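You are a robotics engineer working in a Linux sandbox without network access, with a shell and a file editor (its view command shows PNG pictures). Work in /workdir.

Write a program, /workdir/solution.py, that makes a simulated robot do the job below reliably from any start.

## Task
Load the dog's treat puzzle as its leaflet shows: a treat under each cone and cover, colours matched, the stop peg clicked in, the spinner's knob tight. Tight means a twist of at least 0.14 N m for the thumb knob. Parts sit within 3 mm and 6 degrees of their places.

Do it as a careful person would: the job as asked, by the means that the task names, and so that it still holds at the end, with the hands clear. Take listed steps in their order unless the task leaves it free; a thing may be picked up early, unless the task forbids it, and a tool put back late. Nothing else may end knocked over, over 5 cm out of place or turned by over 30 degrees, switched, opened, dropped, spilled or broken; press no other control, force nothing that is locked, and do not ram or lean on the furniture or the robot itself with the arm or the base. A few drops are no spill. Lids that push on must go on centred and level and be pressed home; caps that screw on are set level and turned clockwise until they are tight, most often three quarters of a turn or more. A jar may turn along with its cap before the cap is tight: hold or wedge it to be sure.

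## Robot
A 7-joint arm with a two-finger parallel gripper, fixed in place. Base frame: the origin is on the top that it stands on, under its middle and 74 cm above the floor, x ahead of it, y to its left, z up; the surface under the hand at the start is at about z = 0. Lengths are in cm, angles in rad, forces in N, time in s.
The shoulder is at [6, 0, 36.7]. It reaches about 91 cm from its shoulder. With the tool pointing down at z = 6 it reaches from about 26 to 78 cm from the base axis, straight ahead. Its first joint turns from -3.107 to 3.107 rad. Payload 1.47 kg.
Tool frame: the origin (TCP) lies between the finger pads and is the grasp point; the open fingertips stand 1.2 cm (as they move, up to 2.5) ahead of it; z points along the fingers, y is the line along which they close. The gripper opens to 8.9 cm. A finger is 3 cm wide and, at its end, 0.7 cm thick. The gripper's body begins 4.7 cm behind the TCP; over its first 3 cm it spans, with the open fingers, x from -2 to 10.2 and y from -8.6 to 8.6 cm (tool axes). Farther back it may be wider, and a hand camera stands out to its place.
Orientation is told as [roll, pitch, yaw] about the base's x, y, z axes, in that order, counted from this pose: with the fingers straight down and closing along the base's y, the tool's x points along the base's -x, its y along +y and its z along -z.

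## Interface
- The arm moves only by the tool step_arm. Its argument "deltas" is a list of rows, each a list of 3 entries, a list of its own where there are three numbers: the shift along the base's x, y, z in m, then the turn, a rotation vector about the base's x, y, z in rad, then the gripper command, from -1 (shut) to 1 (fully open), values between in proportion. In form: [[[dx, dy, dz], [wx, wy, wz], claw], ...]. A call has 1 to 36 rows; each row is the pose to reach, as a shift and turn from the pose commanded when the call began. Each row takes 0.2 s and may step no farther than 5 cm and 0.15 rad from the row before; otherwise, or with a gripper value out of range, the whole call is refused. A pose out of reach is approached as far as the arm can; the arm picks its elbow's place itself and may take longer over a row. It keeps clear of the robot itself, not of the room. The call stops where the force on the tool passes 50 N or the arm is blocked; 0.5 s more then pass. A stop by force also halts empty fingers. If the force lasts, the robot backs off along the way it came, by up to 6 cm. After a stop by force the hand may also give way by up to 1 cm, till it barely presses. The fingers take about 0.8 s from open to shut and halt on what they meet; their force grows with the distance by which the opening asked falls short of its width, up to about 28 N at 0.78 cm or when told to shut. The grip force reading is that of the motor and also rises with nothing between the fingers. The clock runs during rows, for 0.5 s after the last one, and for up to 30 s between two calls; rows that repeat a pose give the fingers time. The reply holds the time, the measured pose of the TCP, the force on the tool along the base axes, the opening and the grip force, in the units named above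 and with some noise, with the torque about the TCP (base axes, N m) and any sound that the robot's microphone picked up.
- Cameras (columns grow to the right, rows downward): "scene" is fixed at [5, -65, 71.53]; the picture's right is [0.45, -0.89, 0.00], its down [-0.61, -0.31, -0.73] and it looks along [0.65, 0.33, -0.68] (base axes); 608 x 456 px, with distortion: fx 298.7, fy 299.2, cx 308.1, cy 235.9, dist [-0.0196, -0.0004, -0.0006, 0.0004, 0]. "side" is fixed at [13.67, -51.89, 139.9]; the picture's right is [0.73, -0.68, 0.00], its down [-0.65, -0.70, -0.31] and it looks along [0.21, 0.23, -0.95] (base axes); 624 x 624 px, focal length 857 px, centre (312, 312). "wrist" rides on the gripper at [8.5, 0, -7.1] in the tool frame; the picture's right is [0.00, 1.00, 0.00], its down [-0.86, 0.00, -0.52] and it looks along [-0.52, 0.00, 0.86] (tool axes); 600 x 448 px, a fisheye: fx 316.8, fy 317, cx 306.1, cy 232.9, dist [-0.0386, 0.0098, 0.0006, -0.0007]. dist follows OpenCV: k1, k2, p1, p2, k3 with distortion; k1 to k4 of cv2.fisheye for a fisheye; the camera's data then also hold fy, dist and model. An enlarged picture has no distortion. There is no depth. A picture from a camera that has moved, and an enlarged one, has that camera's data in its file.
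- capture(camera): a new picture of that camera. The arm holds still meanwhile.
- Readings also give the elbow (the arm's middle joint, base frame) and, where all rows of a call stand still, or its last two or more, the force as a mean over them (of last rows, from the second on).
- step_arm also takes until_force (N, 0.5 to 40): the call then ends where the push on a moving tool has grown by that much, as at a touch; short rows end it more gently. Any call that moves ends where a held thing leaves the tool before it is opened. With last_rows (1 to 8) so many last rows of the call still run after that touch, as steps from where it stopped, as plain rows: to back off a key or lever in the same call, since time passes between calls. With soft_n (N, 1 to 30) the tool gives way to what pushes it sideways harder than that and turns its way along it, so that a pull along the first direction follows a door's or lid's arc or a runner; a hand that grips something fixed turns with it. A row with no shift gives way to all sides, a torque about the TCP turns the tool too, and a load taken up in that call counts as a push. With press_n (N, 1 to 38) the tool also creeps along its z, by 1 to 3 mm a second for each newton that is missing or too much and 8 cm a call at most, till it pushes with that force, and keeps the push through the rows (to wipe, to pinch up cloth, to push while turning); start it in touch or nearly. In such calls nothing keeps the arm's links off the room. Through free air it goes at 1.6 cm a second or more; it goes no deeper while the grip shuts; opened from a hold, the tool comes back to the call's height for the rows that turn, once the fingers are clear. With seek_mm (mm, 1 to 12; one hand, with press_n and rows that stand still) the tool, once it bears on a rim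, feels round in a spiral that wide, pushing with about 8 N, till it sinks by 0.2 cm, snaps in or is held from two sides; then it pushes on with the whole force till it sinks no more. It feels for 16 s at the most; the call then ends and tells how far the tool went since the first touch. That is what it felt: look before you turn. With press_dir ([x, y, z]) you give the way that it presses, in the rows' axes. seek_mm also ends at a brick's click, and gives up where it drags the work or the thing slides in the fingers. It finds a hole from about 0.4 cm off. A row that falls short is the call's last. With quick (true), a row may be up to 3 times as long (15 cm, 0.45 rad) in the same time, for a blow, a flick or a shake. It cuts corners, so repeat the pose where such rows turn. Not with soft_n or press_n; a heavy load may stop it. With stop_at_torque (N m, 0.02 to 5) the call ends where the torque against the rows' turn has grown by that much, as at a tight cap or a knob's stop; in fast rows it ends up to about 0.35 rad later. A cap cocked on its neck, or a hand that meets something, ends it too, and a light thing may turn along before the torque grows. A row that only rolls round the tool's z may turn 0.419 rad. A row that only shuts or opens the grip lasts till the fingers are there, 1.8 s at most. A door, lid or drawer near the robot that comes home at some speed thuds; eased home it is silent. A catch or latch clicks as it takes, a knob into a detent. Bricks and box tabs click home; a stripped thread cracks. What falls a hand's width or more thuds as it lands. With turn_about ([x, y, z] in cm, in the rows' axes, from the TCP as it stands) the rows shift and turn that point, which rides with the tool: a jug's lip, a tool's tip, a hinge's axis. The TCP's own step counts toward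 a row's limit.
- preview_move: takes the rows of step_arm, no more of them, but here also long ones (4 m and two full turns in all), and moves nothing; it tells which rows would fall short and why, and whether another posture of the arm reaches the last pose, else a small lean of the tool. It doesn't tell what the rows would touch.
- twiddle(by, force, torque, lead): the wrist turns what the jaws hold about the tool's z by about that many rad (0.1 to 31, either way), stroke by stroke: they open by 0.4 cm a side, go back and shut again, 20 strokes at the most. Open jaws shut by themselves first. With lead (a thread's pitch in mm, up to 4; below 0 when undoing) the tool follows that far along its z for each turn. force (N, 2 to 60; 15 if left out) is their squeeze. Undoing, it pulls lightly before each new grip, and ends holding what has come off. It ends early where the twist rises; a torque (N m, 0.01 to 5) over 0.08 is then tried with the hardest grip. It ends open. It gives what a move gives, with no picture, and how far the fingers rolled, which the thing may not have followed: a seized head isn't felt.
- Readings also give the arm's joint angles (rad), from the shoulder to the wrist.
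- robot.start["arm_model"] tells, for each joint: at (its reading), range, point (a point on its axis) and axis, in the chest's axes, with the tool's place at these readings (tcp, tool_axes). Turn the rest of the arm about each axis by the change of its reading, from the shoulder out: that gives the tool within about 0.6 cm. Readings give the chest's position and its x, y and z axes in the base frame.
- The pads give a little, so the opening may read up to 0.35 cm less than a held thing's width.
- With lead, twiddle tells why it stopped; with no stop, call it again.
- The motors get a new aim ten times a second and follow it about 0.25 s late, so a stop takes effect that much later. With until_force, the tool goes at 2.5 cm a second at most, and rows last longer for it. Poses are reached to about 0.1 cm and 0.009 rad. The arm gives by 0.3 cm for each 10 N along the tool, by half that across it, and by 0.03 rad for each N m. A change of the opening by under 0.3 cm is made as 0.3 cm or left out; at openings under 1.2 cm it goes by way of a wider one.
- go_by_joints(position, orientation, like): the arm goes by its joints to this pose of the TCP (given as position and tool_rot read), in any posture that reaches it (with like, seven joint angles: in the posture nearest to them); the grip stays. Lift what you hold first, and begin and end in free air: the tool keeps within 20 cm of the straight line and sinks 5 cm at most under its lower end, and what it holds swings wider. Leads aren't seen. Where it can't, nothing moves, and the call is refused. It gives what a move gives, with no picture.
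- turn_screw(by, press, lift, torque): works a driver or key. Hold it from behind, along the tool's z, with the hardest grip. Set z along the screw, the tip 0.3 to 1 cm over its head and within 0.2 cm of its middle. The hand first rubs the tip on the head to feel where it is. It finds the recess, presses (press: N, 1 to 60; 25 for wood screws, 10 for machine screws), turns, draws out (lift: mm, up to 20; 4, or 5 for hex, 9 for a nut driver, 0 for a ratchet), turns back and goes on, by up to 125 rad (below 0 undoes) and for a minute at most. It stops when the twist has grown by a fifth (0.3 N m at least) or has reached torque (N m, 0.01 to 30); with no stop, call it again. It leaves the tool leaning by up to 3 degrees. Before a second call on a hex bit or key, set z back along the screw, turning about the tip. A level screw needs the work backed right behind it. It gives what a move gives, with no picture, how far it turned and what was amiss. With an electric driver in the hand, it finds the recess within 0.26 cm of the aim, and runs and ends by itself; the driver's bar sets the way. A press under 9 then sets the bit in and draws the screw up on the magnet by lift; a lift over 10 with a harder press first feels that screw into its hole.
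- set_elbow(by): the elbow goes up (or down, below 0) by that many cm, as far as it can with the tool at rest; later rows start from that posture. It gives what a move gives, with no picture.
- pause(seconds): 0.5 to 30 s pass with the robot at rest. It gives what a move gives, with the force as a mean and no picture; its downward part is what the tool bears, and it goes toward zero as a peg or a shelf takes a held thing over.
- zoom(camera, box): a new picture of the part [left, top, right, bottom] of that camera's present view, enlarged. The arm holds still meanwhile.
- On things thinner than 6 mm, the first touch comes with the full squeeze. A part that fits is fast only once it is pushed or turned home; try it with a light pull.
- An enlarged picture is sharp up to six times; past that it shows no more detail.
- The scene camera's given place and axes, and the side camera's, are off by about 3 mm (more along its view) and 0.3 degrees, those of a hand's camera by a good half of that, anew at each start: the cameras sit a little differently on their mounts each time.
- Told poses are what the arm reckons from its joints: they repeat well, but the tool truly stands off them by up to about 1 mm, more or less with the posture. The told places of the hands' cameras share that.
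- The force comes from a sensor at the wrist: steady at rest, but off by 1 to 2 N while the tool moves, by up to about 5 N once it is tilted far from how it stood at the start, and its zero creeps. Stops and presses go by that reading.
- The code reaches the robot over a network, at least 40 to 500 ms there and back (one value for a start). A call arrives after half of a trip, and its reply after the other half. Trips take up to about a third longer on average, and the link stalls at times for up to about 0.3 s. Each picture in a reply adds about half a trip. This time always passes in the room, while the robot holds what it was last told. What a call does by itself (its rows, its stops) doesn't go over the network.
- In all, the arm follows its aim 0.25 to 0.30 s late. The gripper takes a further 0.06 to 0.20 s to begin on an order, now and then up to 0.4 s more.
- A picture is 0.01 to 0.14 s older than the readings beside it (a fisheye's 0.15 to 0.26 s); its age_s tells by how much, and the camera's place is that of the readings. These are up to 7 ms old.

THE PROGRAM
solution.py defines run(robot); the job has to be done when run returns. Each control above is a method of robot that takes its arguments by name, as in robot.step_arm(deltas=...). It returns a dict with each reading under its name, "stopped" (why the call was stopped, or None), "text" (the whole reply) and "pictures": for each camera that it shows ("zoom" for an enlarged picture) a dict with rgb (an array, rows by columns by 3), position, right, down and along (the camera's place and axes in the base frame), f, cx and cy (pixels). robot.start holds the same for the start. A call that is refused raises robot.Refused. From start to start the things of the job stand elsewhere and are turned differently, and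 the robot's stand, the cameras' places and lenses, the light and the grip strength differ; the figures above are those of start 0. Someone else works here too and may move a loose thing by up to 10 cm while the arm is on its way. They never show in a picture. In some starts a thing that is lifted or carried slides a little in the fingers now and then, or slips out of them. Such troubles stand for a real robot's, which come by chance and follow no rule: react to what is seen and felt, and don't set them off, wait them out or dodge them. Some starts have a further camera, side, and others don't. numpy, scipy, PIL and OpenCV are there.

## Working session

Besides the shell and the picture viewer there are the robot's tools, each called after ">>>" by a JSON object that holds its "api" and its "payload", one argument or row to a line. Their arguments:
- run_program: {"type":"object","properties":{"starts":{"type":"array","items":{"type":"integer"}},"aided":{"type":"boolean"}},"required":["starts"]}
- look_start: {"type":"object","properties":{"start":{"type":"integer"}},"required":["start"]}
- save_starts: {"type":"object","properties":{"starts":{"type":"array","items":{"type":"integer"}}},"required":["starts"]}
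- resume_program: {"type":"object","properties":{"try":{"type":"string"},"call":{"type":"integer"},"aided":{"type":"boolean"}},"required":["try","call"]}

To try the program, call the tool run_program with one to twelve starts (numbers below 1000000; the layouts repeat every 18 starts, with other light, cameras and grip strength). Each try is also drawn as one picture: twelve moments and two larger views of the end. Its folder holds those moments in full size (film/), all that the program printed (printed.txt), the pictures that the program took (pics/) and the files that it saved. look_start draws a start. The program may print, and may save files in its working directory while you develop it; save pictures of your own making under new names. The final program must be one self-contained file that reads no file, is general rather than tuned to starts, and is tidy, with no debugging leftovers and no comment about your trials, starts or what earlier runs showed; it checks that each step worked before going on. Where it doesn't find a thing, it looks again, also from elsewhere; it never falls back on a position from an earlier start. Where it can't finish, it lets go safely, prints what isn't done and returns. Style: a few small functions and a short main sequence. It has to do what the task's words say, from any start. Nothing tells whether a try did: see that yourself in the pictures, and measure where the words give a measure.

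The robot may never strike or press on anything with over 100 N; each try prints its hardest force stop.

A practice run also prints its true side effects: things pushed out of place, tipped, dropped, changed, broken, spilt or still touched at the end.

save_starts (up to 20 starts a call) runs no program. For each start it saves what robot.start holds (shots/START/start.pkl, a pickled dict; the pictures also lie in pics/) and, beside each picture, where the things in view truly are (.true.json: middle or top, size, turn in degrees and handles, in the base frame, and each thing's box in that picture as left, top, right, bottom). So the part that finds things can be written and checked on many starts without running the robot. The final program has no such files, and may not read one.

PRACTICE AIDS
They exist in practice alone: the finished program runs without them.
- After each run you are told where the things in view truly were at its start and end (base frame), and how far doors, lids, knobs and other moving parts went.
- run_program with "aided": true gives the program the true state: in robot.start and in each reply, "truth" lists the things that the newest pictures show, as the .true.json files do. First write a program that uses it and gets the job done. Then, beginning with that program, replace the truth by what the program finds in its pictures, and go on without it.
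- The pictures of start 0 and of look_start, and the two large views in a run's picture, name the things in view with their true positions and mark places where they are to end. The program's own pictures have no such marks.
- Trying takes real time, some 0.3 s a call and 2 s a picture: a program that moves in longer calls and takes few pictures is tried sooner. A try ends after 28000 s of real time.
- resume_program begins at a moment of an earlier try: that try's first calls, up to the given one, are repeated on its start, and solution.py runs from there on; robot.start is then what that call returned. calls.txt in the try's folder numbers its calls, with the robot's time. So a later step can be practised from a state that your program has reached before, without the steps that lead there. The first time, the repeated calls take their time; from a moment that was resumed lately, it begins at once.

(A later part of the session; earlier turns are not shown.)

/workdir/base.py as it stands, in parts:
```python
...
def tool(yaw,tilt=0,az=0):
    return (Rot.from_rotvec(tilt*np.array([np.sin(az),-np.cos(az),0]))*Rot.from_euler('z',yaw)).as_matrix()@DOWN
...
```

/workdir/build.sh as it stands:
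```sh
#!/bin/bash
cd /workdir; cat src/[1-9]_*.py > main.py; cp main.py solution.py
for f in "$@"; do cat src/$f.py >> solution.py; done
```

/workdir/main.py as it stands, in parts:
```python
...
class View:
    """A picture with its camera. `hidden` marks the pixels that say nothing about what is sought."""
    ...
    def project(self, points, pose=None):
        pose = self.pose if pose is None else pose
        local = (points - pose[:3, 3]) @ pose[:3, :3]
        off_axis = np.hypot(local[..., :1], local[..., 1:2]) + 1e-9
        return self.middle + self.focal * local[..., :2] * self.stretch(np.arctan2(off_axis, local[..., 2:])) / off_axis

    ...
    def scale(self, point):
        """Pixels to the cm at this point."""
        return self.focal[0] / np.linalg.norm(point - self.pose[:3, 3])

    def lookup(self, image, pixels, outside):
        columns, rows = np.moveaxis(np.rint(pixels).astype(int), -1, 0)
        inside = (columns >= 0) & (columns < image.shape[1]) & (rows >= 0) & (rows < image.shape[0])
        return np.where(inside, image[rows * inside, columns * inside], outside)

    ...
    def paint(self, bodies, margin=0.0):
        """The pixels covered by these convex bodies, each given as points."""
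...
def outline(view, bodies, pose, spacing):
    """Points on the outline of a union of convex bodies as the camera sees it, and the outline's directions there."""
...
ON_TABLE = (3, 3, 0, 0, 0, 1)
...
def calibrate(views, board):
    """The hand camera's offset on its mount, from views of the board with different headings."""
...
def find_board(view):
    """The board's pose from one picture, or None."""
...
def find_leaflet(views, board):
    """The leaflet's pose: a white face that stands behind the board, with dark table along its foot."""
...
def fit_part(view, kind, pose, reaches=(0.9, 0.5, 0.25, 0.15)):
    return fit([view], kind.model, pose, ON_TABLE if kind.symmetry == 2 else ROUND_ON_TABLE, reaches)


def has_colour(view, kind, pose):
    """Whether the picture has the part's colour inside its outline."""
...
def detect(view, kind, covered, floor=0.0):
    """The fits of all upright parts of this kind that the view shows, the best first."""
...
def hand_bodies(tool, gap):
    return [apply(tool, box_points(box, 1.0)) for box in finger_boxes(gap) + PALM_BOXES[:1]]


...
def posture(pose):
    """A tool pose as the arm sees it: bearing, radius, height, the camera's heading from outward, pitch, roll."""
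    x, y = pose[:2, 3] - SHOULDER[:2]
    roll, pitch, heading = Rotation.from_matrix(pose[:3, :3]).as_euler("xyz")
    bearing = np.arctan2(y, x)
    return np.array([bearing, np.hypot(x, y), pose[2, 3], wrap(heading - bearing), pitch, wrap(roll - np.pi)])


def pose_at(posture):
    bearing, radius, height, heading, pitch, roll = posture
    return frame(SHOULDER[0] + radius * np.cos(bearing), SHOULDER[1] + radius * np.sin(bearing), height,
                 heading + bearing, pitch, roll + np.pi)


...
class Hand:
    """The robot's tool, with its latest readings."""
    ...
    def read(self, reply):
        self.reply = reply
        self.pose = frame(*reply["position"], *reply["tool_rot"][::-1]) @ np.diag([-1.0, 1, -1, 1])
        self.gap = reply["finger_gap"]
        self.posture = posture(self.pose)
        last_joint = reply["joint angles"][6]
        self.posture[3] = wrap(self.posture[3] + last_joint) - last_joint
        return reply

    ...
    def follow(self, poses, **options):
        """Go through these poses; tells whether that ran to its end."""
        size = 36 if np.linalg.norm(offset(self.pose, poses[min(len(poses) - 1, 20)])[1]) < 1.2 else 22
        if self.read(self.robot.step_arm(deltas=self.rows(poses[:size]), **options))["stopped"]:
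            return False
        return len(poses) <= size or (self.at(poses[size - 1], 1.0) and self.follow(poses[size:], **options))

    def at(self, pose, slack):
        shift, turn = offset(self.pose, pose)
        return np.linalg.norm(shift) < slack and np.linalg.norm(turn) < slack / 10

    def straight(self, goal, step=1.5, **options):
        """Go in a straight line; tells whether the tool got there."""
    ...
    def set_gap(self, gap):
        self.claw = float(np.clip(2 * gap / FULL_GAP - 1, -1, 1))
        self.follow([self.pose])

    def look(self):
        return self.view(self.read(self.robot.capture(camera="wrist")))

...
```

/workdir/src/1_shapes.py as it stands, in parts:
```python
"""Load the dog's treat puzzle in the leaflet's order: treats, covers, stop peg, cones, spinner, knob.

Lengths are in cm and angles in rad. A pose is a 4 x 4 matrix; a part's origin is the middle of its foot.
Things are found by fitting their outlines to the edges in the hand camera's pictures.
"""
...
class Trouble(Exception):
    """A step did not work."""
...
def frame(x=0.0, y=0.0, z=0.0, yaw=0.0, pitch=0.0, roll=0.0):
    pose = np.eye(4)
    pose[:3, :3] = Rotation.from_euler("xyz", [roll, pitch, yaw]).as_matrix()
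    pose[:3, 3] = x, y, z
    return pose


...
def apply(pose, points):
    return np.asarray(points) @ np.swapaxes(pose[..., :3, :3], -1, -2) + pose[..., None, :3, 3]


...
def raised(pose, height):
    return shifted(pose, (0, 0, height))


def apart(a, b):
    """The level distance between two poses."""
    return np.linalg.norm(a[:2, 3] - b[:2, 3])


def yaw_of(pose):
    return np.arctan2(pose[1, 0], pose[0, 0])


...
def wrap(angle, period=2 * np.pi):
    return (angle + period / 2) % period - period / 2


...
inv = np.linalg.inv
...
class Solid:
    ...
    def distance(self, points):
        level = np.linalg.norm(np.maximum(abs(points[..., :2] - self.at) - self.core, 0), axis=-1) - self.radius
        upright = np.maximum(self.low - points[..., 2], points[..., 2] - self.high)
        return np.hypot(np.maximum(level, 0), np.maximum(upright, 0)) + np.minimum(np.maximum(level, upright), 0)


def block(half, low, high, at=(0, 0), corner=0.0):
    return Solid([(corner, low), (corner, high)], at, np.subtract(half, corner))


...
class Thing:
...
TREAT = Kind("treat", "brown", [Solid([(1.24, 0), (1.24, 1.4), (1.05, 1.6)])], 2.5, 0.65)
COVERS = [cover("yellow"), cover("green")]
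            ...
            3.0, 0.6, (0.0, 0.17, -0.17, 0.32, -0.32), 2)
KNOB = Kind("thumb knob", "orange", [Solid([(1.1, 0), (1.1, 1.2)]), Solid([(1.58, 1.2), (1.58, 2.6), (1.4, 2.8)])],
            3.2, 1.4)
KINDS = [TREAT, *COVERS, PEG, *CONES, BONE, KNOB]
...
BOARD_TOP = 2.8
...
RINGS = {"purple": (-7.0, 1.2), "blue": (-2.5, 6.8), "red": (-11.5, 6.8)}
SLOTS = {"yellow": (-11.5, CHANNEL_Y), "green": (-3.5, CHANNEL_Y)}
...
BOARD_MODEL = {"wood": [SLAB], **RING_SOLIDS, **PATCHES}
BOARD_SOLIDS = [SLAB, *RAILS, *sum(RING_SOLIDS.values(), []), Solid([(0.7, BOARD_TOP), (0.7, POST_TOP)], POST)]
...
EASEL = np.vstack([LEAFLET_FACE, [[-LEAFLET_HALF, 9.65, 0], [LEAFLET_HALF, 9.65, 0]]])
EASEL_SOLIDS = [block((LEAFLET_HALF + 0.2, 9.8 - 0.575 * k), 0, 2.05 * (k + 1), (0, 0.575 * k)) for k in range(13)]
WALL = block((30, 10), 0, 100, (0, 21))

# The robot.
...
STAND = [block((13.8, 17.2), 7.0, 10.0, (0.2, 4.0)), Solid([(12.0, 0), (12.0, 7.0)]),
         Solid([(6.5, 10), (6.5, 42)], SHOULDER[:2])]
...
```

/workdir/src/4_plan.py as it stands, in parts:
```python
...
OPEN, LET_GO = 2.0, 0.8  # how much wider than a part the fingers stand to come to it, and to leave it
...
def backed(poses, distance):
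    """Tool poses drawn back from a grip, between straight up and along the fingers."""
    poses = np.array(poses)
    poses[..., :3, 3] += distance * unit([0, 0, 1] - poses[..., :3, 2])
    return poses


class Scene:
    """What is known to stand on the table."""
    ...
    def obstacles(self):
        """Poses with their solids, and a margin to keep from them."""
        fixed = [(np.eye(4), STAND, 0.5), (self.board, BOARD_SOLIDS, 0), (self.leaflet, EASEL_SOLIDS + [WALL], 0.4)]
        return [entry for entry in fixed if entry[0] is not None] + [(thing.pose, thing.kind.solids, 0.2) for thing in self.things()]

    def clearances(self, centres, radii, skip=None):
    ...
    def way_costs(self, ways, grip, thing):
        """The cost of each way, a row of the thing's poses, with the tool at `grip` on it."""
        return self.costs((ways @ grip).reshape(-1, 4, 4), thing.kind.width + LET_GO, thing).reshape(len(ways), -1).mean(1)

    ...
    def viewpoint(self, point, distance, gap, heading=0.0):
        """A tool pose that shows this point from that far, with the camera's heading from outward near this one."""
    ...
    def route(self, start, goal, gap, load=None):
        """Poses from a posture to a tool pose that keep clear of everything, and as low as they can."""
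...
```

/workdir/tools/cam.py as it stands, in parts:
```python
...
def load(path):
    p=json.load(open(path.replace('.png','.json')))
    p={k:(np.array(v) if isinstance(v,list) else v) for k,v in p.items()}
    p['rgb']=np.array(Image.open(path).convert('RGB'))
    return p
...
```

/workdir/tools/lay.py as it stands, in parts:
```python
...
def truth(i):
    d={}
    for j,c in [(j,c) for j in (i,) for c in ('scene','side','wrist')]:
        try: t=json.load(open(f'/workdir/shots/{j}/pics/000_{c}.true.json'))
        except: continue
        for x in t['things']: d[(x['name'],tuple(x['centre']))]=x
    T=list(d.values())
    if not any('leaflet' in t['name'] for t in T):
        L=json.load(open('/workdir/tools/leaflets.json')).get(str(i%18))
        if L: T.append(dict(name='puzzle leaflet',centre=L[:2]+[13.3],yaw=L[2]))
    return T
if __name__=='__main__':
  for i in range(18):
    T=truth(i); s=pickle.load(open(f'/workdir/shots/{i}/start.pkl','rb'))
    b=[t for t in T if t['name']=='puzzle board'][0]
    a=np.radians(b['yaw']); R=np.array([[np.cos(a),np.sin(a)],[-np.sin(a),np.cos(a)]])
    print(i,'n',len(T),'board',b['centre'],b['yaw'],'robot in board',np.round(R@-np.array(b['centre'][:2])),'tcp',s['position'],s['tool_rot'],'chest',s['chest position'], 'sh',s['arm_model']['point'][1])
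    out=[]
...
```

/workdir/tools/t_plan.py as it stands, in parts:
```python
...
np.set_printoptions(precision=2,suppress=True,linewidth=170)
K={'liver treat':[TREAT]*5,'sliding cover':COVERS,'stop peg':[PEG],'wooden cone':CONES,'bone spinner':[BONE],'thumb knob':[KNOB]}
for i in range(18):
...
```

```bash
cd /workdir && python3 - <<'EOF'
import json
t=json.load(open('shots/0/pics/000_side.true.json')); print(t.keys()); 
for x in t['things'][:1]+t['things'][9:12]: print(x)
s=open('src/1_shapes.py').read()
s=s.replace('''        level = np.linalg.norm(np.maximum(abs(points[..., :2] - self.at) - self.core, 0), axis=-1) - self.radius
''','''        outside = abs(points[..., :2] - self.at) - self.core
        level = np.linalg.norm(np.maximum(outside, 0), axis=-1) + np.minimum(outside.max(-1), 0) - self.radius
''')
open('src/1_shapes.py','w').write(s)
s=open('src/4_plan.py').read()
s=s.replace('''        fixed = [(np.eye(4), STAND, 0.5), (self.board, BOARD_SOLIDS, 0), (self.leaflet, EASEL_SOLIDS + [WALL], 0.4)]
        return [entry for entry in fixed if entry[0] is not None] + [(thing.pose, thing.kind.solids, 0.2) for thing in self.things()]
''','''        found = [(np.eye(4), STAND, 0.5)]
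        if self.board is not None:
            found.append((self.board, BOARD_SOLIDS, 0))
            found.append((self.board, BACKYARD, 0) if self.leaflet is None else (self.leaflet, EASEL_SOLIDS, 0.4))
        return found + [(thing.pose, thing.kind.solids, 0.2) for thing in self.things()]
''')
open('src/4_plan.py','w').write(s)
s=open('src/1_shapes.py').read()
s=s.replace('''WALL = block((30, 10), 0, 100, (0, 21))
''','''EASEL_SOLIDS.append(block((30, 10), 0, 100, (0, 21)))  # the wall behind it
BACKYARD = [block((45, 20), 0, 27, (0, 31)), block((60, 10), 0, 100, (0, 42))]  # where both may be, in the board's frame
''')
open('src/1_shapes.py','w').write(s)
EOF
cat > src/5_job.py <<'EOF'


# ---------------------------------------------------------------- looking about

class Worker:
    """The hand, what it holds and what it knows of the table."""

    def __init__(self, robot):
        self.robot, self.hand, self.scene = robot, Hand(robot), Scene()
        self.load = None  # the held thing, with its pose in the tool frame

    def travel(self, goal):
        if goal is None:
            raise Trouble("the arm has no room there")
        self.hand.follow(self.scene.route(self.hand.posture, goal, self.hand.gap, self.load))
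        if not self.hand.at(goal, 0.6):
            raise Trouble("the arm did not get to its goal")

    def look_at(self, point, distance, heading=0.0):
        self.travel(self.scene.viewpoint(point, distance, self.hand.gap, heading))
        return self.hand.look()

    def find_the_board(self):
        hand = self.hand
        views = [View(self.robot.start["pictures"]["scene"]), hand.view(self.robot.start)]
        hand.straight(raised(hand.pose, max(0, 33 - hand.pose[2, 3])))
        bearings = [hand.posture[0], 0, -0.6, 0.6]
        while views or bearings:
            if not views:
                self.travel(pose_at([bearings.pop(0), 42, 33, 0, -0.5, 0]))
                views = [hand.look()]
            self.scene.board = find_board(views.pop(0))
            if self.scene.board is not None:
                return
        raise Trouble("the board was not found")

    def survey(self):
        """Find the board, the leaflet and the parts, and how the camera sits on the hand."""
        hand, scene = self.hand, self.scene
        self.find_the_board()
        views = [self.look_at(point, 42) for point in apply(scene.board, [[0, 3, 0], [27, 0, 0], [-27, 0, 0]])]
        scene.board = fit(views, BOARD_MODEL, scene.board, ON_TABLE, (1.5, 0.8, 0.4)).pose
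        scene.leaflet = find_leaflet(views, scene.board).pose
        close = [self.look_at(apply(scene.board, [0, 0, BOARD_TOP])[0], 22, heading) for heading in (-1.6, 0, 1.6)]
        hand.mount, scene.board = calibrate(close, scene.board)
        for view in views:
            view.pose = view.told @ hand.mount
            self.notice(view)

    def notice(self, view):
        """Bring the list of loose things up to date with a picture."""
        scene = self.scene
        fixed = [apply(scene.board, solid.points) for solid in BOARD_SOLIDS] + [solid.points for solid in STAND]
        fixed += [apply(scene.leaflet, EASEL)] + [apply(scene.board @ thing.pose, thing.kind.points) for thing in scene.fitted]
        covered = view.hidden | view.paint(fixed, 0.2)

        def plain(kind, pose):
            points = apply(pose, kind.points)
            return np.mean(view.lookup(covered, view.project(points), True)) < 0.2 and view.scale(pose[:3, 3]) > 5.5

        scene.loose = [thing for thing in scene.loose if not plain(thing.kind, thing.pose)]
        for kind in KINDS:
            for found in detect(view, kind, covered):
                x, y, _ = apply(inv(scene.board), found.pose[:3, 3])[0]
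                if abs(x) < 58 and abs(y) < 40 and plain(kind, found.pose):
                    scene.loose = [thing for thing in scene.loose if thing.kind is not kind or apart(thing.pose, found.pose) > 2]
                    scene.loose.append(Thing(kind, found.pose))

    def hide_others(self, view, thing):
        """Mark the things that stand between the camera and this one."""
        eye = view.pose[:3, 3]
        nearer = [other for other in self.scene.things() if other is not thing
                  and np.linalg.norm(other.pose[:3, 3] - eye) < np.linalg.norm(thing.pose[:3, 3] - eye)]
        view.hidden |= view.paint([apply(other.pose, solid.points) for other in nearer for solid in other.kind.solids], 0.1)

    def measure(self, thing):
        """Take a close look at a loose thing; tells whether it is about where it was."""
        view, kind = self.hand.look(), thing.kind
        self.hide_others(view, thing)
        turns = (0, np.pi / 2) if kind in COVERS else (0,)
        found = min((fit_part(view, kind, thing.pose @ frame(yaw=turn)) for turn in turns), key=lambda found: found.error)
        if found.share < 0.6 or found.hits < 15 or not has_colour(view, kind, found.pose):
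            return False
        thing.pose = found.pose
        return True

    def check_board(self, view):
        things = self.scene.things() + ([Thing(self.load.kind, self.hand.pose @ self.load.pose)] if self.load else [])
        hidden = view.hidden
        view.hidden = hidden | view.paint([apply(thing.pose, solid.points) for thing in things for solid in thing.kind.solids], 0.15)
        found = fit([view], BOARD_MODEL, self.scene.board, (0.3, 0.3, 0.03, 0, 0, 0.015), (0.8, 0.4, 0.2, 0.12))
        view.hidden = hidden
        if found.share < 0.5 or found.hits < 30:
            raise Trouble("the board is not where it was")
        self.scene.board = found.pose
        self.scene.board[2, 3] = 0

    def check_load(self, view):
        kind = self.load.kind
        held = inv(self.load.pose)
        model = {kind.colour: [apply(self.load.pose, solid.points) for solid in kind.solids]}
        spread = (0.15, 0.03, 0.15, 0.02, 0.05, 0.02)
        found = fit([view], model, self.hand.pose, spread, (0.6, 0.3, 0.15, 0.1))
        pose = found.pose @ self.load.pose
        if found.share < 0.5 or not has_colour(view, kind, pose):
            raise Trouble(f"the {kind.name} is not in the fingers as it should be")
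        self.load.pose = inv(self.hand.pose) @ pose

    # ------------------------------------------------------------ handling

    def pick(self, thing, grasp):
        hand, kind = self.hand, thing.kind
        grip = inv(thing.pose) @ grasp
        planned = thing.pose
        hand.set_gap(kind.width + OPEN)
        self.travel(backed(grasp, 7))
        if not self.measure(thing) or apart(planned, thing.pose) > 1.2 or abs(wrap(yaw_of(planned) - yaw_of(thing.pose))) > 0.3:
            return False
        grasp = thing.pose @ grip
        hand.straight(backed(grasp, 4.5))
        arrived = hand.straight(grasp, 0.5, until_force=4)
        if not arrived or not self.measure(thing) or apart(thing.pose @ grip, hand.pose) > 0.3:
            hand.straight(backed(grasp, 7))
            return False
        hand.set_gap(0)
        if abs(hand.gap - kind.width) > 0.6:
            hand.set_gap(kind.width + OPEN)
            hand.straight(backed(grasp, 7))
            return False
        held = inv(grip)
        seen = inv(hand.pose) @ thing.pose
        held[[0, 2], 3] = seen[[0, 2], 3]
        self.load = Thing(kind, held)
        self.scene.loose.remove(thing)
        hand.straight(backed(grasp, 7))
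        return True

    def bring(self, ways):
        """Hold the load over the start of the handiest way, lined up by eye; gives that way's tool poses."""
        hand, scene = self.hand, self.scene
        way = ways[scene.way_costs(scene.board @ ways, inv(self.load.pose), self.load).argmin()]
        for _ in range(3):
            above = raised(scene.board @ way[0] @ inv(self.load.pose), 4)
            self.travel(above)
            view = hand.look()
            self.check_load(view)
            self.check_board(view)
            tools = scene.board @ way @ inv(self.load.pose)
            if hand.at(raised(tools[0], 4), 0.5):
                return tools
        raise Trouble(f"the {self.load.kind.name} could not be lined up")

    def lower(self, tool, start=1.0, force=3):
        """Bring the tool down until it touches; gives its height over that pose."""
        self.hand.straight(raised(tool, start), 1.0)
        self.hand.straight(raised(tool, -0.3), 0.15, until_force=force)
        return self.hand.pose[2, 3] - tool[2, 3]

    def let_go(self):
        hand, kind = self.hand, self.load.kind
        thing = Thing(kind, hand.pose @ self.load.pose)
        hand.set_gap(kind.width + LET_GO)
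        self.load = None
        hand.straight(raised(hand.pose, 5))
        return thing
EOF
cat > src/dbg.py <<'EOF'


# ================================================================ development only
import functools, pickle, time
np.set_printoptions(precision=2, suppress=True, linewidth=200)
NAME={'treat':'liver treat','cover':'sliding cover','peg':'stop peg','cone':'wooden cone','spinner':'bone spinner','knob':'thumb knob'}
DBG=dict(n=0,calls=0,W=None,T=None)
def _truth(name,pose):
    T=[t for t in (DBG['T'] or []) if t['name']==name]
    return min(T,key=lambda t:np.hypot(*(pose[:2,3]-t['centre'][:2])),default=None)
def _vs(kind,pose):
    t=_truth(NAME[kind.name.split()[-1]],pose)
    if t is None: return ''
    c=apply(pose,[0,0,kind.height/2])[0]
    return f" err {c-t['centre']}"+(f" yaw {np.degrees(wrap(yaw_of(pose)-np.radians(t['yaw']),np.pi)):.1f}" if kind.symmetry==2 else '')+''.join(f' {k}={v}' for k,v in t.items() if k not in('name','centre','size','yaw','box','pixel'))
def _board(pose):
    t=_truth('puzzle board',pose)
    return '' if t is None else f" err {pose[:2,3]-t['centre'][:2]} {np.degrees(wrap(yaw_of(pose)-np.radians(t['yaw']))):.1f}"
def _wrap(cls,name,after):
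    f=getattr(cls,name)
    @functools.wraps(f)
    def g(self,*a,**k):
        pre=self.load.pose.copy() if getattr(self,'load',None) else None
        try: r=f(self,*a,**k)
        except Trouble as e: print(f"[{DBG['calls']}] {name} TROUBLE {e} {DBG.get('fit','')}"); raise
        m=after(self,r,a,pre)
        if m: print(f"[{DBG['calls']}] {name}: {m}")
        return r
    setattr(cls,name,g)
_fit=fit
def fit(*a,**k):
    r=_fit(*a,**k); DBG['fit']=f'(n{r.hits} s{r.share:.2f} e{r.error:.3f})'; return r
_read=Hand.read
def _r(self,reply):
    DBG['calls']+=1
    if reply.get('truth') and reply.get('pictures'): DBG['T']=reply['truth']
    extra=[l for l in reply['text'].split('\n') if l.split(':')[0] not in ('time','position','tool_rot','contact_force','moment','finger_gap','grasp_force','joint angles','elbow','chest position','chest axes','mean force',"joints allow a turn about the tool's z of") and not reply.get('pictures')]
    if extra: print(f"[{DBG['calls']-1}]   >",' | '.join(extra)[:300],'F',reply['contact_force'],'M',reply['moment'])
    return _read(self,reply)
Hand.read=_r
_look=Hand.look
def _l(self):
    v=_look(self); W=DBG['W']; s=W.scene
    pickle.dump(dict(picture={k:x for k,x in v.picture.items()},tool=self.pose,gap=self.gap,mount=self.mount,truth=DBG['T'],board=s.board,leaflet=s.leaflet,
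        loose=[(KINDS.index(t.kind),t.pose) for t in s.loose],fitted=[(KINDS.index(t.kind),t.pose) for t in s.fitted],load=W.load and (KINDS.index(W.load.kind),W.load.pose)),open(f"v{DBG['calls']:03d}.pkl",'wb'))
    return v
Hand.look=_l
_init=Worker.__init__
def _i(self,robot): DBG['W']=self; _init(self,robot)
Worker.__init__=_i
def _d(a,b):
    d=inv(a)@b; return f"{b[:3,3]-a[:3,3]} {np.degrees(Rotation.from_matrix(b[:3,:3]@a[:3,:3].T).as_rotvec())}"
_wrap(Worker,'survey',lambda s,r,a,p:f"mount {_d(np.eye(4),s.hand.mount)} board{_board(s.scene.board)} leaflet {s.scene.leaflet[:2,3]} {np.degrees(yaw_of(s.scene.leaflet)):.0f}\n"+'\n'.join(f"    {t.kind.name} {t.pose[:2,3]}{_vs(t.kind,t.pose)}" for t in s.scene.loose))
_wrap(Worker,'measure',lambda s,r,a,p:f"{a[0].kind.name} {r} {DBG['fit']}{_vs(a[0].kind,a[0].pose)}")
_wrap(Worker,'check_board',lambda s,r,a,p:f"{DBG['fit']}{_board(s.scene.board)}")
_wrap(Worker,'check_load',lambda s,r,a,p:f"{DBG['fit']} moved {_d(p,s.load.pose)}{_vs(s.load.kind,s.hand.pose@s.load.pose)}")
_wrap(Worker,'pick',lambda s,r,a,p:f"{a[0].kind.name} {r} gap {s.hand.gap} r{posture(a[1])[1]:.0f} psi {posture(a[1])[3]:.1f} lean {-np.degrees(posture(a[1])[4]):.0f} t={s.hand.reply['time']}")
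_wrap(Worker,'lower',lambda s,r,a,p:f"{r:.2f}")
_wrap(Worker,'travel',lambda s,r,a,p:None)
EOF
cat > src/x_job.py <<'EOF'

def show(w,thing):
    w.hand.look(); t=_truth(NAME[thing.kind.name.split()[-1]],thing.pose); b=_truth('puzzle board',thing.pose)
    B=frame(*b['centre'][:2],0,np.radians(b['yaw'])); print('   RESULT',thing.kind.name,apply(inv(B),t['centre'])[0],t['yaw']-b['yaw'],t)
def run(robot):
    w=Worker(robot); w.survey(); s=w.scene
    wells=[(*v,2.45) for v in SLOTS.values()]+[(*v,3.45) for v in RINGS.values()]
    for well in wells:
        th=[t for t in s.loose if t.kind is TREAT][0]
        ways=frame(*well)@TREAT.turns[:,None]
        g=s.grasp(th,s.board@ways)
        if g is None:
            ways=frame(*well[:2],4.1)@TREAT.turns[:,None]; g=s.grasp(th,s.board@ways)
        if not w.pick(th,g): return
        tools=w.bring(ways); w.hand.straight(tools[0],.5,until_force=4); show(w,w.let_go())
EOF
./build.sh dbg x_job
```

```text
dict_keys(['time_s', 'things'])
{'name': 'puzzle board', 'centre': [48.7, -16.6, 2.8], 'size': [32.0, 22.0, 5.6], 'yaw': -46.0, 'tilt': 0, 'foot_top_z': [0.0, 5.6], 'box': [224, 222, 417, 354]}
{'name': 'sliding cover', 'centre': [54.6, -43.7, 1.7], 'size': [5.4, 5.0, 3.4], 'yaw': -18.0, 'tilt': 0, 'foot_top_z': [0.0, 3.4], 'box': [439, 359, 480, 398]}
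{'name': 'sliding cover', 'centre': [63.3, -33.7, 1.7], 'size': [5.4, 5.0, 3.4], 'yaw': -31.0, 'tilt': 0, 'foot_top_z': [0.0, 3.4], 'box': [434, 287, 471, 320]}
{'name': 'bone spinner', 'centre': [83.3, -23.4, 0.8], 'size': [11.5, 4.2, 1.6], 'yaw': -54.0, 'tilt': 0, 'foot_top_z': [0.0, 1.6], 'box': [456, 173, 523, 206]}
```

>>> {"api": "run_program", "payload": {
  "starts": [0],
  "aided": true
}}

```text
start 0: the program crashed; ended at 10 s after 4 calls; force stops 0; side effects: none; picture: runs/010_start0/film.png
truly, at the start (base frame, cm): puzzle board middle [48.7, -16.6, 2.8], turned -46.0 degrees; liver treat middle [30.3, -19.6, 0.8], turned -22.0 degrees; liver treat middle [28.5, -3.8, 0.8], turned -25.0 degrees; liver treat middle [22.3, 5.9, 0.8], turned 1.0 degrees; liver treat middle [36.8, 0.7, 0.8], turned 63.0 degrees; liver treat middle [32.2, 5.4, 0.8], turned 131.0 degrees; wooden cone middle [37.1, 11.0, 2.6], turned -55.0 degrees; wooden cone middle [32.3, 17.6, 2.6], turned -78.0 degrees; wooden cone middle [40.8, 4.8, 2.6], turned -50.0 degrees; sliding cover middle [54.6, -43.7, 1.7], turned -18.0 degrees; sliding cover middle [63.3, -33.7, 1.7], turned -31.0 degrees; bone spinner middle [83.3, -23.4, 0.8], turned -54.0 degrees; stop peg middle [72.2, -33.1, 1.6], turned -61.0 degrees; thumb knob middle [78.1, -31.0, 1.4], turned -77.0 degrees; puzzle leaflet middle [62.8, 9.8, 13.3], turned -53.0 degrees
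truly, at the end (base frame, cm): puzzle board middle [48.7, -16.6, 2.8], turned -46.0 degrees; liver treat middle [30.3, -19.6, 0.8], turned -22.0 degrees; liver treat middle [28.5, -3.8, 0.8], turned -25.0 degrees; liver treat middle [22.3, 5.9, 0.8], turned 1.0 degrees; liver treat middle [36.8, 0.7, 0.8], turned 63.0 degrees; liver treat middle [32.2, 5.4, 0.8], turned 131.0 degrees; wooden cone middle [37.1, 11.0, 2.6], turned -55.0 degrees; wooden cone middle [32.3, 17.6, 2.6], turned -78.0 degrees; wooden cone middle [40.8, 4.8, 2.6], turned -50.0 degrees; sliding cover middle [54.6, -43.7, 1.7], turned -18.0 degrees; sliding cover middle [63.3, -33.7, 1.7], turned -31.0 degrees; bone spinner middle [83.3, -23.4, 0.8], turned -54.0 degrees; stop peg middle [72.2, -33.1, 1.6], turned -61.0 degrees; thumb knob middle [78.1, -31.0, 1.4], turned -77.0 degrees; puzzle leaflet middle [62.8, 9.8, 13.3], turned -53.0 degrees
Traceback (most recent call last):
  File "solution.py", line 1019, in run
    w=Worker(robot); w.survey(); s=w.scene
                     ~~~~~~~~^^
  File "solution.py", line 978, in g
    try: r=f(self,*a,**k)
           ~^^^^^^^^^^^^^
  File "solution.py", line 830, in survey
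    views = [self.look_at(point, 42) for point in apply(scene.board, [[0, 3, 0], [27, 0, 0], [-27, 0, 0]])]
             ~~~~~~~~~~~~^^^^^^^^^^^
  File "solution.py", line 810, in look_at
    return self.hand.look()
           ~~~~~~~~~~~~~~^^
  File "solution.py", line 997, in _l
    v=_look(self); W=DBG['W']; s=W.scene
  File "solution.py", line 641, in look
    return self.view(self.read(self.robot.capture(camera="wrist")))
                     ~~~~~~~~~^^^^^^^^^^^^^^^^^^^^^^^^^^^^^^^^^^^^
  File "solution.py", line 993, in _r
    return _read(self,reply)
  File "solution.py", line 604, in read
    self.pose = frame(*reply["position"], *reply["tool_rot"][::-1]) @ np.diag([-1.0, 1, -1, 1])
                       ~~~~~^^^^^^^^^^^^
KeyError: 'position'
```

```bash
cd /workdir && python3 - <<'EOF'
s=open('src/3_motion.py').read()
s=s.replace('return self.view(self.read(self.robot.capture(camera="wrist")))','return self.view(self.robot.capture(camera="wrist"))')
open('src/3_motion.py','w').write(s)
s=open('src/dbg.py').read()
s=s.replace('''    if reply.get('truth') and reply.get('pictures'): DBG['T']=reply['truth']
''','')
s=s.replace('''_look=Hand.look
''','''_view=Hand.view
def _v(self,reply):
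    if reply is not self.robot.start: DBG['calls']+=1
    DBG['T']=reply.get('truth'); return _view(self,reply)
Hand.view=_v
_look=Hand.look
''').replace("DBG=dict(n=0,calls=0","DBG=dict(n=0,calls=-1").replace("[{DBG['calls']-1}]   >","[{DBG['calls']}]   >")
open('src/dbg.py','w').write(s)
EOF
./build.sh dbg x_job; wc -l src/*
```

```text
  202 src/1_shapes.py
  342 src/2_vision.py
  103 src/3_motion.py
  142 src/4_plan.py
  165 src/5_job.py
   63 src/dbg.py
   15 src/x_job.py
   18 src/x_reach.py
 1050 total
```

>>> {"api": "run_program", "payload": {
  "starts": [0],
  "aided": true
}}

```text
start 0: the program crashed; ended at 98 s after 54 calls; force stops 0; side effects: puzzle treat2 broken; puzzle treat2 is still touched; picture: runs/011_start0/film.png
truly, at the start (base frame, cm): puzzle board middle [48.7, -16.6, 2.8], turned -46.0 degrees; liver treat middle [30.3, -19.6, 0.8], turned -22.0 degrees; liver treat middle [28.5, -3.8, 0.8], turned -25.0 degrees; liver treat middle [22.3, 5.9, 0.8], turned 1.0 degrees; liver treat middle [36.8, 0.7, 0.8], turned 63.0 degrees; liver treat middle [32.2, 5.4, 0.8], turned 131.0 degrees; wooden cone middle [37.1, 11.0, 2.6], turned -55.0 degrees; wooden cone middle [32.3, 17.6, 2.6], turned -78.0 degrees; wooden cone middle [40.8, 4.8, 2.6], turned -50.0 degrees; sliding cover middle [54.6, -43.7, 1.7], turned -18.0 degrees; sliding cover middle [63.3, -33.7, 1.7], turned -31.0 degrees; bone spinner middle [83.3, -23.4, 0.8], turned -54.0 degrees; stop peg middle [72.2, -33.1, 1.6], turned -61.0 degrees; thumb knob middle [78.1, -31.0, 1.4], turned -77.0 degrees; puzzle leaflet middle [62.8, 9.8, 13.3], turned -53.0 degrees
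truly, at the end (base frame, cm): puzzle board middle [48.7, -16.6, 2.8], turned -46.0 degrees; liver treat middle [30.3, -19.6, 0.8], turned -22.0 degrees; liver treat middle [44.8, -10.8, 8.2], turned -32.0 degrees; liver treat middle [22.3, 5.9, 0.8], turned 1.0 degrees; liver treat middle [42.0, -17.9, 1.7], turned 75.0 degrees; liver treat middle [36.1, -12.4, 1.7], turned 176.0 degrees; wooden cone middle [37.1, 11.0, 2.6], turned -55.0 degrees; wooden cone middle [32.3, 17.6, 2.6], turned -78.0 degrees; wooden cone middle [40.8, 4.8, 2.6], turned -50.0 degrees; sliding cover middle [54.6, -43.7, 1.7], turned -18.0 degrees; sliding cover middle [63.3, -33.7, 1.7], turned -31.0 degrees; bone spinner middle [83.3, -23.4, 0.8], turned -54.0 degrees; stop peg middle [72.2, -33.1, 1.6], turned -61.0 degrees; thumb knob middle [78.1, -31.0, 1.4], turned -77.0 degrees; puzzle leaflet middle [62.8, 9.8, 13.3], turned -53.0 degrees
.00 e0.028) err [-0.16 -0.09  0.  ] tilt=0 foot_top_z=[0.0, 1.6]
[20] measure: treat True (n63 s0.88 e0.060) err [-0.28 -0.12  0.  ] tilt=0 foot_top_z=[0.0, 1.6]
[22] pick: treat True gap 2.21 r27 psi -0.0 lean -8 t=49.7
[24] check_load: (n27 s0.96 e0.044) moved [-0.06  0.03  0.26] [-0.5   2.26  0.05] err [-0.36 -0.31 -0.2 ] tilt=0 foot_top_z=[6.4, 8.0]
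[24] check_board: (n296 s0.93 e0.051) err [-0.13 -0.04] 0.4
   RESULT treat [-11.7   -6.22   1.7 ] 222.0 {'name': 'liver treat', 'centre': [36.1, -12.5, 1.7], 'size': [2.5, 2.5, 1.6], 'yaw': 176.0, 'tilt': 0, 'foot_top_z': [0.9, 2.5]}
[31] measure: treat True (n70 s0.99 e0.035) err [-0.15 -0.05  0.  ] tilt=0 foot_top_z=[0.0, 1.6]
[34] measure: treat True (n61 s0.84 e0.056) err [-0.2  -0.06  0.  ] tilt=0 foot_top_z=[0.0, 1.6]
[36] pick: treat True gap 2.24 r31 psi 0.4 lean -0 t=71.3
[38] check_load: (n29 s0.94 e0.043) moved [-0.43  0.05  0.65] [-0.74 -0.79 -0.07] err [-0.49 -0.46 -0.61] tilt=0 foot_top_z=[6.4, 8.0]
[38] check_board: (n361 s0.97 e0.032) err [-0.14 -0.03] 0.2
[40] check_load: (n33 s1.00 e0.014) moved [-0.26 -0.13  0.22] [ 1.68 -1.64  0.17] err [-0.72 -0.54 -0.87] tilt=1 foot_top_z=[7.1, 8.7]
[40] check_board: (n389 s0.97 e0.030) err [-0.15 -0.03] 0.2
   RESULT treat [-3.72 -5.72  1.7 ] 121.0 {'name': 'liver treat', 'centre': [42.0, -17.9, 1.7], 'size': [2.5, 2.5, 1.6], 'yaw': 75.0, 'tilt': 0, 'foot_top_z': [0.9, 2.5]}
[47] measure: treat True (n71 s1.00 e0.029) err [-0.22 -0.03  0.  ] tilt=0 foot_top_z=[0.0, 1.6]
[50] measure: treat True (n69 s0.97 e0.048) err [-0.37 -0.02  0.  ] tilt=0 foot_top_z=[0.0, 1.6]
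[52] pick: treat True gap 2.05 r23 psi 0.0 lean -15 t=95.1
[54] check_load TROUBLE the treat is not in the fingers as it should be (n16 s0.53 e0.150)
Traceback (most recent call last):
  File "solution.py", line 1032, in run
    tools=w.bring(ways); w.hand.straight(tools[0],.5,until_force=4); show(w,w.let_go())
  File "solution.py", line 935, in bring
    self.check_load(view)
    ~~~~~~~~~~~~~~~^^^^^^
  File "solution.py", line 978, in g
    try: r=f(self,*a,**k)
           ~^^^^^^^^^^^^^
  File "solution.py", line 895, in check_load
    raise Trouble(f"the {kind.name} is not in the fingers as it should be")
<run_path>.Trouble: the treat is not in the fingers as it should be
```

```bash
cd /workdir && head -24 runs/011_start0/printed.txt; cat > tools/vw.py <<'EOF'
"""vw.py run call[:half]...: crop round the grip, with the true outlines"""
import sys,pickle,glob; sys.path[:0]=['/workdir','/workdir/tools']
from main import *; from PIL import Image
NAME={'treat':'liver treat','cover':'sliding cover','peg':'stop peg','cone':'wooden cone','spinner':'bone spinner','knob':'thumb knob'}
def load(run,n):
    d=pickle.load(open(glob.glob(f'/workdir/runs/{int(run):03d}_*/v{int(n):03d}.pkl')[0],'rb')); return d,view_of(d)
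def view_of(d):
    v=View(d['picture']); v.pose=v.told@d['mount']; v.hidden|=v.paint(hand_bodies(d['tool'],d['gap']),.1); return v
def tpose(t): return frame(*t['centre'][:2],t['foot_top_z'][0],np.radians(t['yaw']))
def draw(d,v,half=110,size=440,at=(306,265),extra=(),truth=True):
    k=size/2/half; x0,y0=at[0]-half,at[1]-half
    M=np.array([[k,0,-k*x0+(k-1)/2],[0,k,-k*y0+(k-1)/2]]); im=cv2.warpAffine((255*(v.picture['rgb']/255)**.75).astype(np.uint8),M,(size,size),flags=cv2.INTER_CUBIC)
    def dots(px,c):
        for p in px@M[:,:2].T+M[:,2]:
            if abs(p).max()<5000: cv2.circle(im,tuple(np.rint(p).astype(int)),0 if len(px)>300 else 1,c,-1)
    for c in cv2.findContours(v.hidden.astype(np.uint8),cv2.RETR_LIST,cv2.CHAIN_APPROX_NONE)[0]: dots(c[::3,0].astype(float),(0,200,255))
    items=list(extra)
    for t in (d['truth'] or []) if truth else []:
        for kd in KINDS:
            if NAME[kd.name.split()[-1]]==t['name']: items.append((kd.solids,tpose(t),(0,255,0))); break
    for solids,pose,c in items:
        if (pose[:3,3]-v.pose[:3,3])@v.pose[:3,2]>2: dots(v.project(apply(pose,outline(v,[s.points for s in solids],pose,.25)[0])),c)
    return im
def sheet(ims,cols=3,out='/tmp/m.png'):
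    while len(ims)%cols: ims.append(ims[0]*0)
    Image.fromarray(np.vstack([np.hstack(ims[i:i+cols]) for i in range(0,len(ims),cols)])).save(out)
if __name__=='__main__':
    ims=[]
    for a in sys.argv[2:]:
        n,_,h=a.partition(':'); d,v=load(sys.argv[1],n); im=draw(d,v,int(h or 110),400,(306,265) if int(h or 110)<200 else (300,224)); cv2.putText(im,n,(5,20),0,.6,(255,255,0),2); ims.append(im)
    sheet(ims,min(3,len(ims)))
EOF
python3 tools/vw.py 11 31 34 38 47 50 54
```

```text
[14] survey: mount [ 0.08 -0.18 -0.04] [ 0.07 -0.01 -0.01] board err [-0.16 -0.01] 0.2 leaflet [62.48  9.77] -53
    green cover [ 63.19 -33.8 ] err [-0.11 -0.1  -0.03] yaw -1.7 tilt=0 foot_top_z=[0.0, 3.4]
    stop peg [ 72.01 -33.  ] err [-0.19  0.1  -0.  ] tilt=0 foot_top_z=[0.0, 3.2]
    thumb knob [ 77.87 -30.96] err [-0.23  0.04  0.  ] tilt=0 foot_top_z=[0.0, 2.8]
    treat [32.1   5.24] err [-0.1  -0.16  0.  ] tilt=0 foot_top_z=[0.0, 1.6]
    treat [36.72  0.62] err [-0.08 -0.08  0.  ] tilt=0 foot_top_z=[0.0, 1.6]
    treat [28.28 -3.96] err [-0.22 -0.16  0.  ] tilt=0 foot_top_z=[0.0, 1.6]
    treat [21.99  5.86] err [-0.31 -0.04  0.  ] tilt=0 foot_top_z=[0.0, 1.6]
    treat [ 30.17 -19.76] err [-0.13 -0.16  0.  ] tilt=0 foot_top_z=[0.0, 1.6]
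    purple cone [40.89  4.6 ] err [ 0.09 -0.2  -0.  ] tilt=0 foot_top_z=[0.0, 5.2]
    blue cone [32.15 17.49] err [-0.15 -0.11 -0.  ] tilt=0 foot_top_z=[0.0, 5.2]
    red cone [37.03 10.7 ] err [-0.07 -0.3   0.  ] tilt=0 foot_top_z=[0.0, 5.2]
[17] measure: treat True (n71 s1.00 e0.028) err [-0.16 -0.09  0.  ] tilt=0 foot_top_z=[0.0, 1.6]
[20] measure: treat True (n63 s0.88 e0.060) err [-0.28 -0.12  0.  ] tilt=0 foot_top_z=[0.0, 1.6]
[22] pick: treat True gap 2.21 r27 psi -0.0 lean -8 t=49.7
[24] check_load: (n27 s0.96 e0.044) moved [-0.06  0.03  0.26] [-0.5   2.26  0.05] err [-0.36 -0.31 -0.2 ] tilt=0 foot_top_z=[6.4, 8.0]
[24] check_board: (n296 s0.93 e0.051) err [-0.13 -0.04] 0.4
   RESULT treat [-11.7   -6.22   1.7 ] 222.0 {'name': 'liver treat', 'centre': [36.1, -12.5, 1.7], 'size': [2.5, 2.5, 1.6], 'yaw': 176.0, 'tilt': 0, 'foot_top_z': [0.9, 2.5]}
[31] measure: treat True (n70 s0.99 e0.035) err [-0.15 -0.05  0.  ] tilt=0 foot_top_z=[0.0, 1.6]
[34] measure: treat True (n61 s0.84 e0.056) err [-0.2  -0.06  0.  ] tilt=0 foot_top_z=[0.0, 1.6]
[36] pick: treat True gap 2.24 r31 psi 0.4 lean -0 t=71.3
[38] check_load: (n29 s0.94 e0.043) moved [-0.43  0.05  0.65] [-0.74 -0.79 -0.07] err [-0.49 -0.46 -0.61] tilt=0 foot_top_z=[6.4, 8.0]
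[38] check_board: (n361 s0.97 e0.032) err [-0.14 -0.03] 0.2
[40] check_load: (n33 s1.00 e0.014) moved [-0.26 -0.13  0.22] [ 1.68 -1.64  0.17] err [-0.72 -0.54 -0.87] tilt=1 foot_top_z=[7.1, 8.7]
```

View /tmp/m.png

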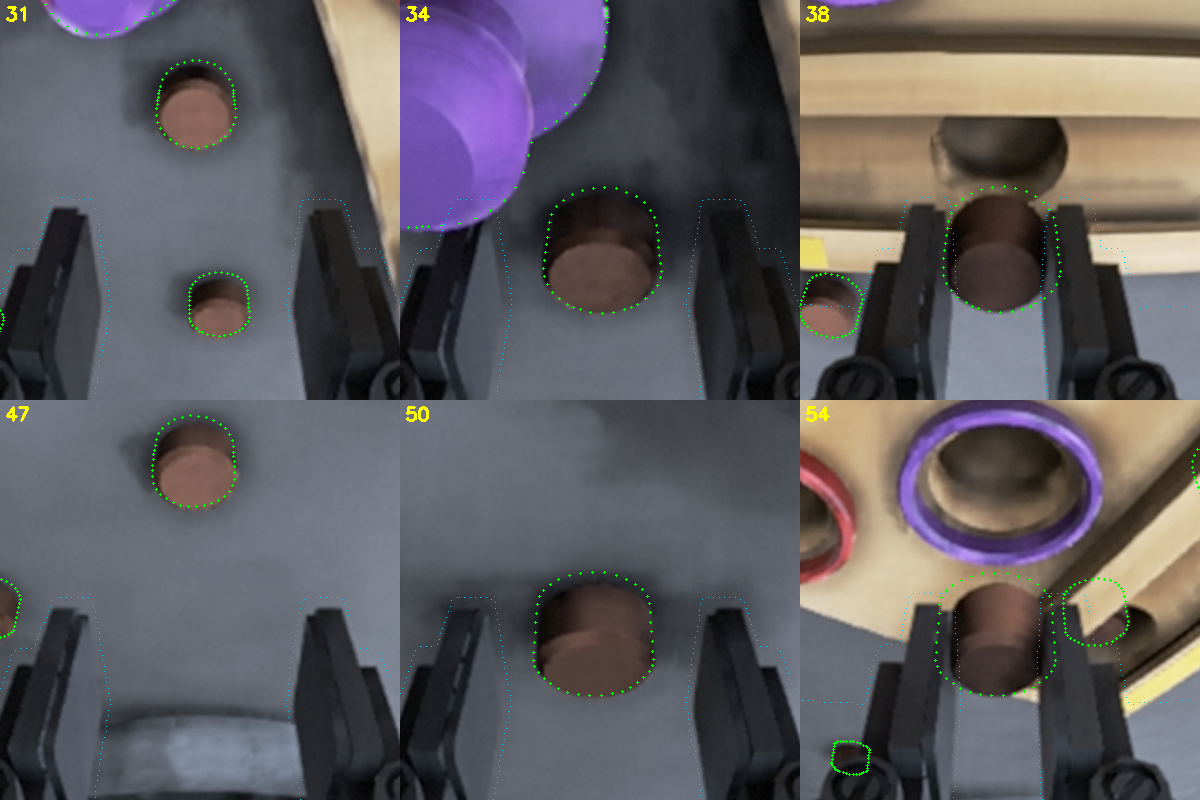

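```bash
cd /workdir && python3 - <<'EOF'
import sys; sys.path[:0]=['tools']
from lay import truth
print({(t['name'],tuple(t.get('size',()))) for i in range(36) for t in truth(i)})
EOF
cat > src/x_job.py <<'EOF'

def run(robot):
    w=Worker(robot); w.survey(); s=w.scene; h=w.hand
    for g in (3.0,2.6,2.3,2.0):
        h.set_gap(4.5); h.set_gap(g); print('empty',g,h.gap,h.reply['grasp_force'],h.reply['time'])
    for th,g in zip([t for t in s.loose if t.kind is TREAT],(2.45,2.38,2.3,2.2,2.1)):
        grasp=s.grasp(th,th.pose[None,None]); grip=inv(th.pose)@grasp
        h.set_gap(4.5); w.travel(backed(grasp,7)); w.measure(th); grasp=th.pose@grip; h.straight(grasp,.5,until_force=4)
        h.set_gap(g); print('ASK',g,th.pose[:2,3],posture(grasp),'gap',h.gap,h.reply['grasp_force'])
        h.straight(raised(grasp,4)); h.look(); print('    lifted',h.gap,h.reply['grasp_force'],_vs(TREAT,raised(th.pose,4)))
        robot.pause(seconds=5); h.straight(raised(grasp,.05)); print('    back',h.gap,h.reply['grasp_force']); h.set_gap(4.5); h.look(); h.straight(backed(grasp,7))
EOF
./build.sh dbg x_job
```

```text
{('puzzle leaflet', (42.0, 19.3, 26.5)), ('wooden cone', (4.6, 4.6, 5.2)), ('puzzle leaflet', ()), ('puzzle board', (32.0, 22.0, 5.6)), ('liver treat', (2.5, 2.5, 1.6)), ('thumb knob', (3.3, 3.3, 2.8)), ('sliding cover', (5.4, 5.0, 3.4)), ('stop peg', (2.7, 2.7, 3.2)), ('bone spinner', (11.5, 4.2, 1.6))}
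```

>>> {"api": "run_program", "payload": {
  "starts": [0],
  "aided": true
}}

```text
start 0: the program ran to its end; ended at 160 s after 82 calls; force stops 0; side effects: none; picture: runs/012_start0/film.png
truly, at the start (base frame, cm): puzzle board middle [48.7, -16.6, 2.8], turned -46.0 degrees; liver treat middle [30.3, -19.6, 0.8], turned -22.0 degrees; liver treat middle [28.5, -3.8, 0.8], turned -25.0 degrees; liver treat middle [22.3, 5.9, 0.8], turned 1.0 degrees; liver treat middle [36.8, 0.7, 0.8], turned 63.0 degrees; liver treat middle [32.2, 5.4, 0.8], turned 131.0 degrees; wooden cone middle [37.1, 11.0, 2.6], turned -55.0 degrees; wooden cone middle [32.3, 17.6, 2.6], turned -78.0 degrees; wooden cone middle [40.8, 4.8, 2.6], turned -50.0 degrees; sliding cover middle [54.6, -43.7, 1.7], turned -18.0 degrees; sliding cover middle [63.3, -33.7, 1.7], turned -31.0 degrees; bone spinner middle [83.3, -23.4, 0.8], turned -54.0 degrees; stop peg middle [72.2, -33.1, 1.6], turned -61.0 degrees; thumb knob middle [78.1, -31.0, 1.4], turned -77.0 degrees; puzzle leaflet middle [62.8, 9.8, 13.3], turned -53.0 degrees
truly, at the end (base frame, cm): puzzle board middle [48.7, -16.6, 2.8], turned -46.0 degrees; liver treat middle [30.3, -19.6, 0.8], turned -22.0 degrees; liver treat middle [28.4, -3.8, 0.8], turned -25.0 degrees; liver treat middle [22.2, 5.9, 0.8], turned 1.0 degrees; liver treat middle [36.8, 0.7, 0.8], turned 62.0 degrees; liver treat middle [32.2, 5.4, 0.8], turned 131.0 degrees; wooden cone middle [37.1, 11.0, 2.6], turned -55.0 degrees; wooden cone middle [32.3, 17.6, 2.6], turned -78.0 degrees; wooden cone middle [40.8, 4.8, 2.6], turned -50.0 degrees; sliding cover middle [54.6, -43.7, 1.7], turned -18.0 degrees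; sliding cover middle [63.3, -33.7, 1.7], turned -31.0 degrees; bone spinner middle [83.3, -23.4, 0.8], turned -54.0 degrees; stop peg middle [72.2, -33.1, 1.6], turned -61.0 degrees; thumb knob middle [78.1, -31.0, 1.4], turned -77.0 degrees; puzzle leaflet middle [62.8, 9.8, 13.3], turned -53.0 degrees
[14] survey: mount [ 0.09 -0.17 -0.03] [ 0.09 -0.02 -0.  ] board err [-0.16 -0.03] 0.2 leaflet [62.49  9.78] -53
    green cover [ 63.19 -33.8 ] err [-0.11 -0.1  -0.03] yaw -0.3 tilt=0 foot_top_z=[0.0, 3.4]
    stop peg [ 72.05 -33.08] err [-0.15  0.02  0.  ] tilt=0 foot_top_z=[0.0, 3.2]
    thumb knob [ 77.98 -31.24] err [-0.12 -0.24  0.  ] tilt=0 foot_top_z=[0.0, 2.8]
    treat [36.73  0.59] err [-0.07 -0.11  0.  ] tilt=0 foot_top_z=[0.0, 1.6]
    treat [32.06  5.25] err [-0.14 -0.15  0.  ] tilt=0 foot_top_z=[0.0, 1.6]
    treat [28.25 -3.94] err [-0.25 -0.14  0.  ] tilt=0 foot_top_z=[0.0, 1.6]
    treat [ 30.17 -19.77] err [-0.13 -0.17  0.  ] tilt=0 foot_top_z=[0.0, 1.6]
    treat [21.89  5.94] err [-0.41  0.04  0.  ] tilt=0 foot_top_z=[0.0, 1.6]
    purple cone [40.54  4.64] err [-0.26 -0.16  0.  ] tilt=0 foot_top_z=[0.0, 5.2]
    blue cone [32.16 17.51] err [-0.14 -0.09  0.  ] tilt=0 foot_top_z=[0.0, 5.2]
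    red cone [37.   10.71] err [-0.1  -0.29  0.  ] tilt=0 foot_top_z=[0.0, 5.2]
empty 3.0 3.01 0.1 38.8
empty 2.6 2.59 0.0 41.6
empty 2.3 2.27 0.0 44.3
empty 2.0 1.98 0.0 47.0
[25] measure: treat True (n65 s0.92 e0.040) err [-0.12 -0.04  0.  ] tilt=0 foot_top_z=[0.0, 1.6]
ASK 2.45 [36.68  0.66] [ 0.02 30.69  3.14  0.37  0.    0.  ] gap 2.5 1.0
    lifted 2.5 0.9  err [-0.22 -0.04 -0.1 ] tilt=0 foot_top_z=[4.1, 5.7]
    back 2.5 1.3
[36] measure: treat True (n71 s1.00 e0.024) err [-0.12 -0.06  0.  ] tilt=0 foot_top_z=[0.0, 1.6]
ASK 2.38 [32.08  5.34] [ 0.2  26.68  3.13 -0.08  0.14  0.  ] gap 2.4 2.2
    lifted 2.4 1.5  err [-0.12 -0.06  0.  ] tilt=0 foot_top_z=[4.0, 5.6]
    back 2.4 1.6
[47] measure: treat True (n71 s1.00 e0.024) err [-0.22 -0.07  0.  ] tilt=0 foot_top_z=[0.0, 1.6]
ASK 2.3 [28.28 -3.87] [-0.17 22.72  3.1   0.04  0.26  0.  ] gap 2.43 3.1
    lifted 2.43 3.1  err [-0.12  0.03  0.  ] tilt=0 foot_top_z=[4.0, 5.6]
    back 2.43 2.4
[58] measure: treat True (n71 s1.00 e0.023) err [-0.13  0.07  0.  ] tilt=0 foot_top_z=[0.0, 1.6]
ASK 2.2 [ 30.17 -19.53] [-0.68 31.07  3.14 -0.1   0.    0.  ] gap 2.43 5.0
    lifted 2.43 4.6  err [-0.13  0.07  0.1 ] tilt=1 foot_top_z=[3.9, 5.5]
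    back 2.43 5.1
[69] measure: treat True (n69 s0.95 e0.036) err [-0.09 -0.04  0.  ] tilt=0 foot_top_z=[0.0, 1.6]
ASK 2.1 [22.21  5.86] [ 0.35 17.41  3.17  0.05  0.38  0.  ] gap 2.4 7.5
    lifted 2.4 6.8  err [ 0.01 -0.04  0.  ] tilt=1 foot_top_z=[4.0, 5.6]
    back 2.4 7.1
```

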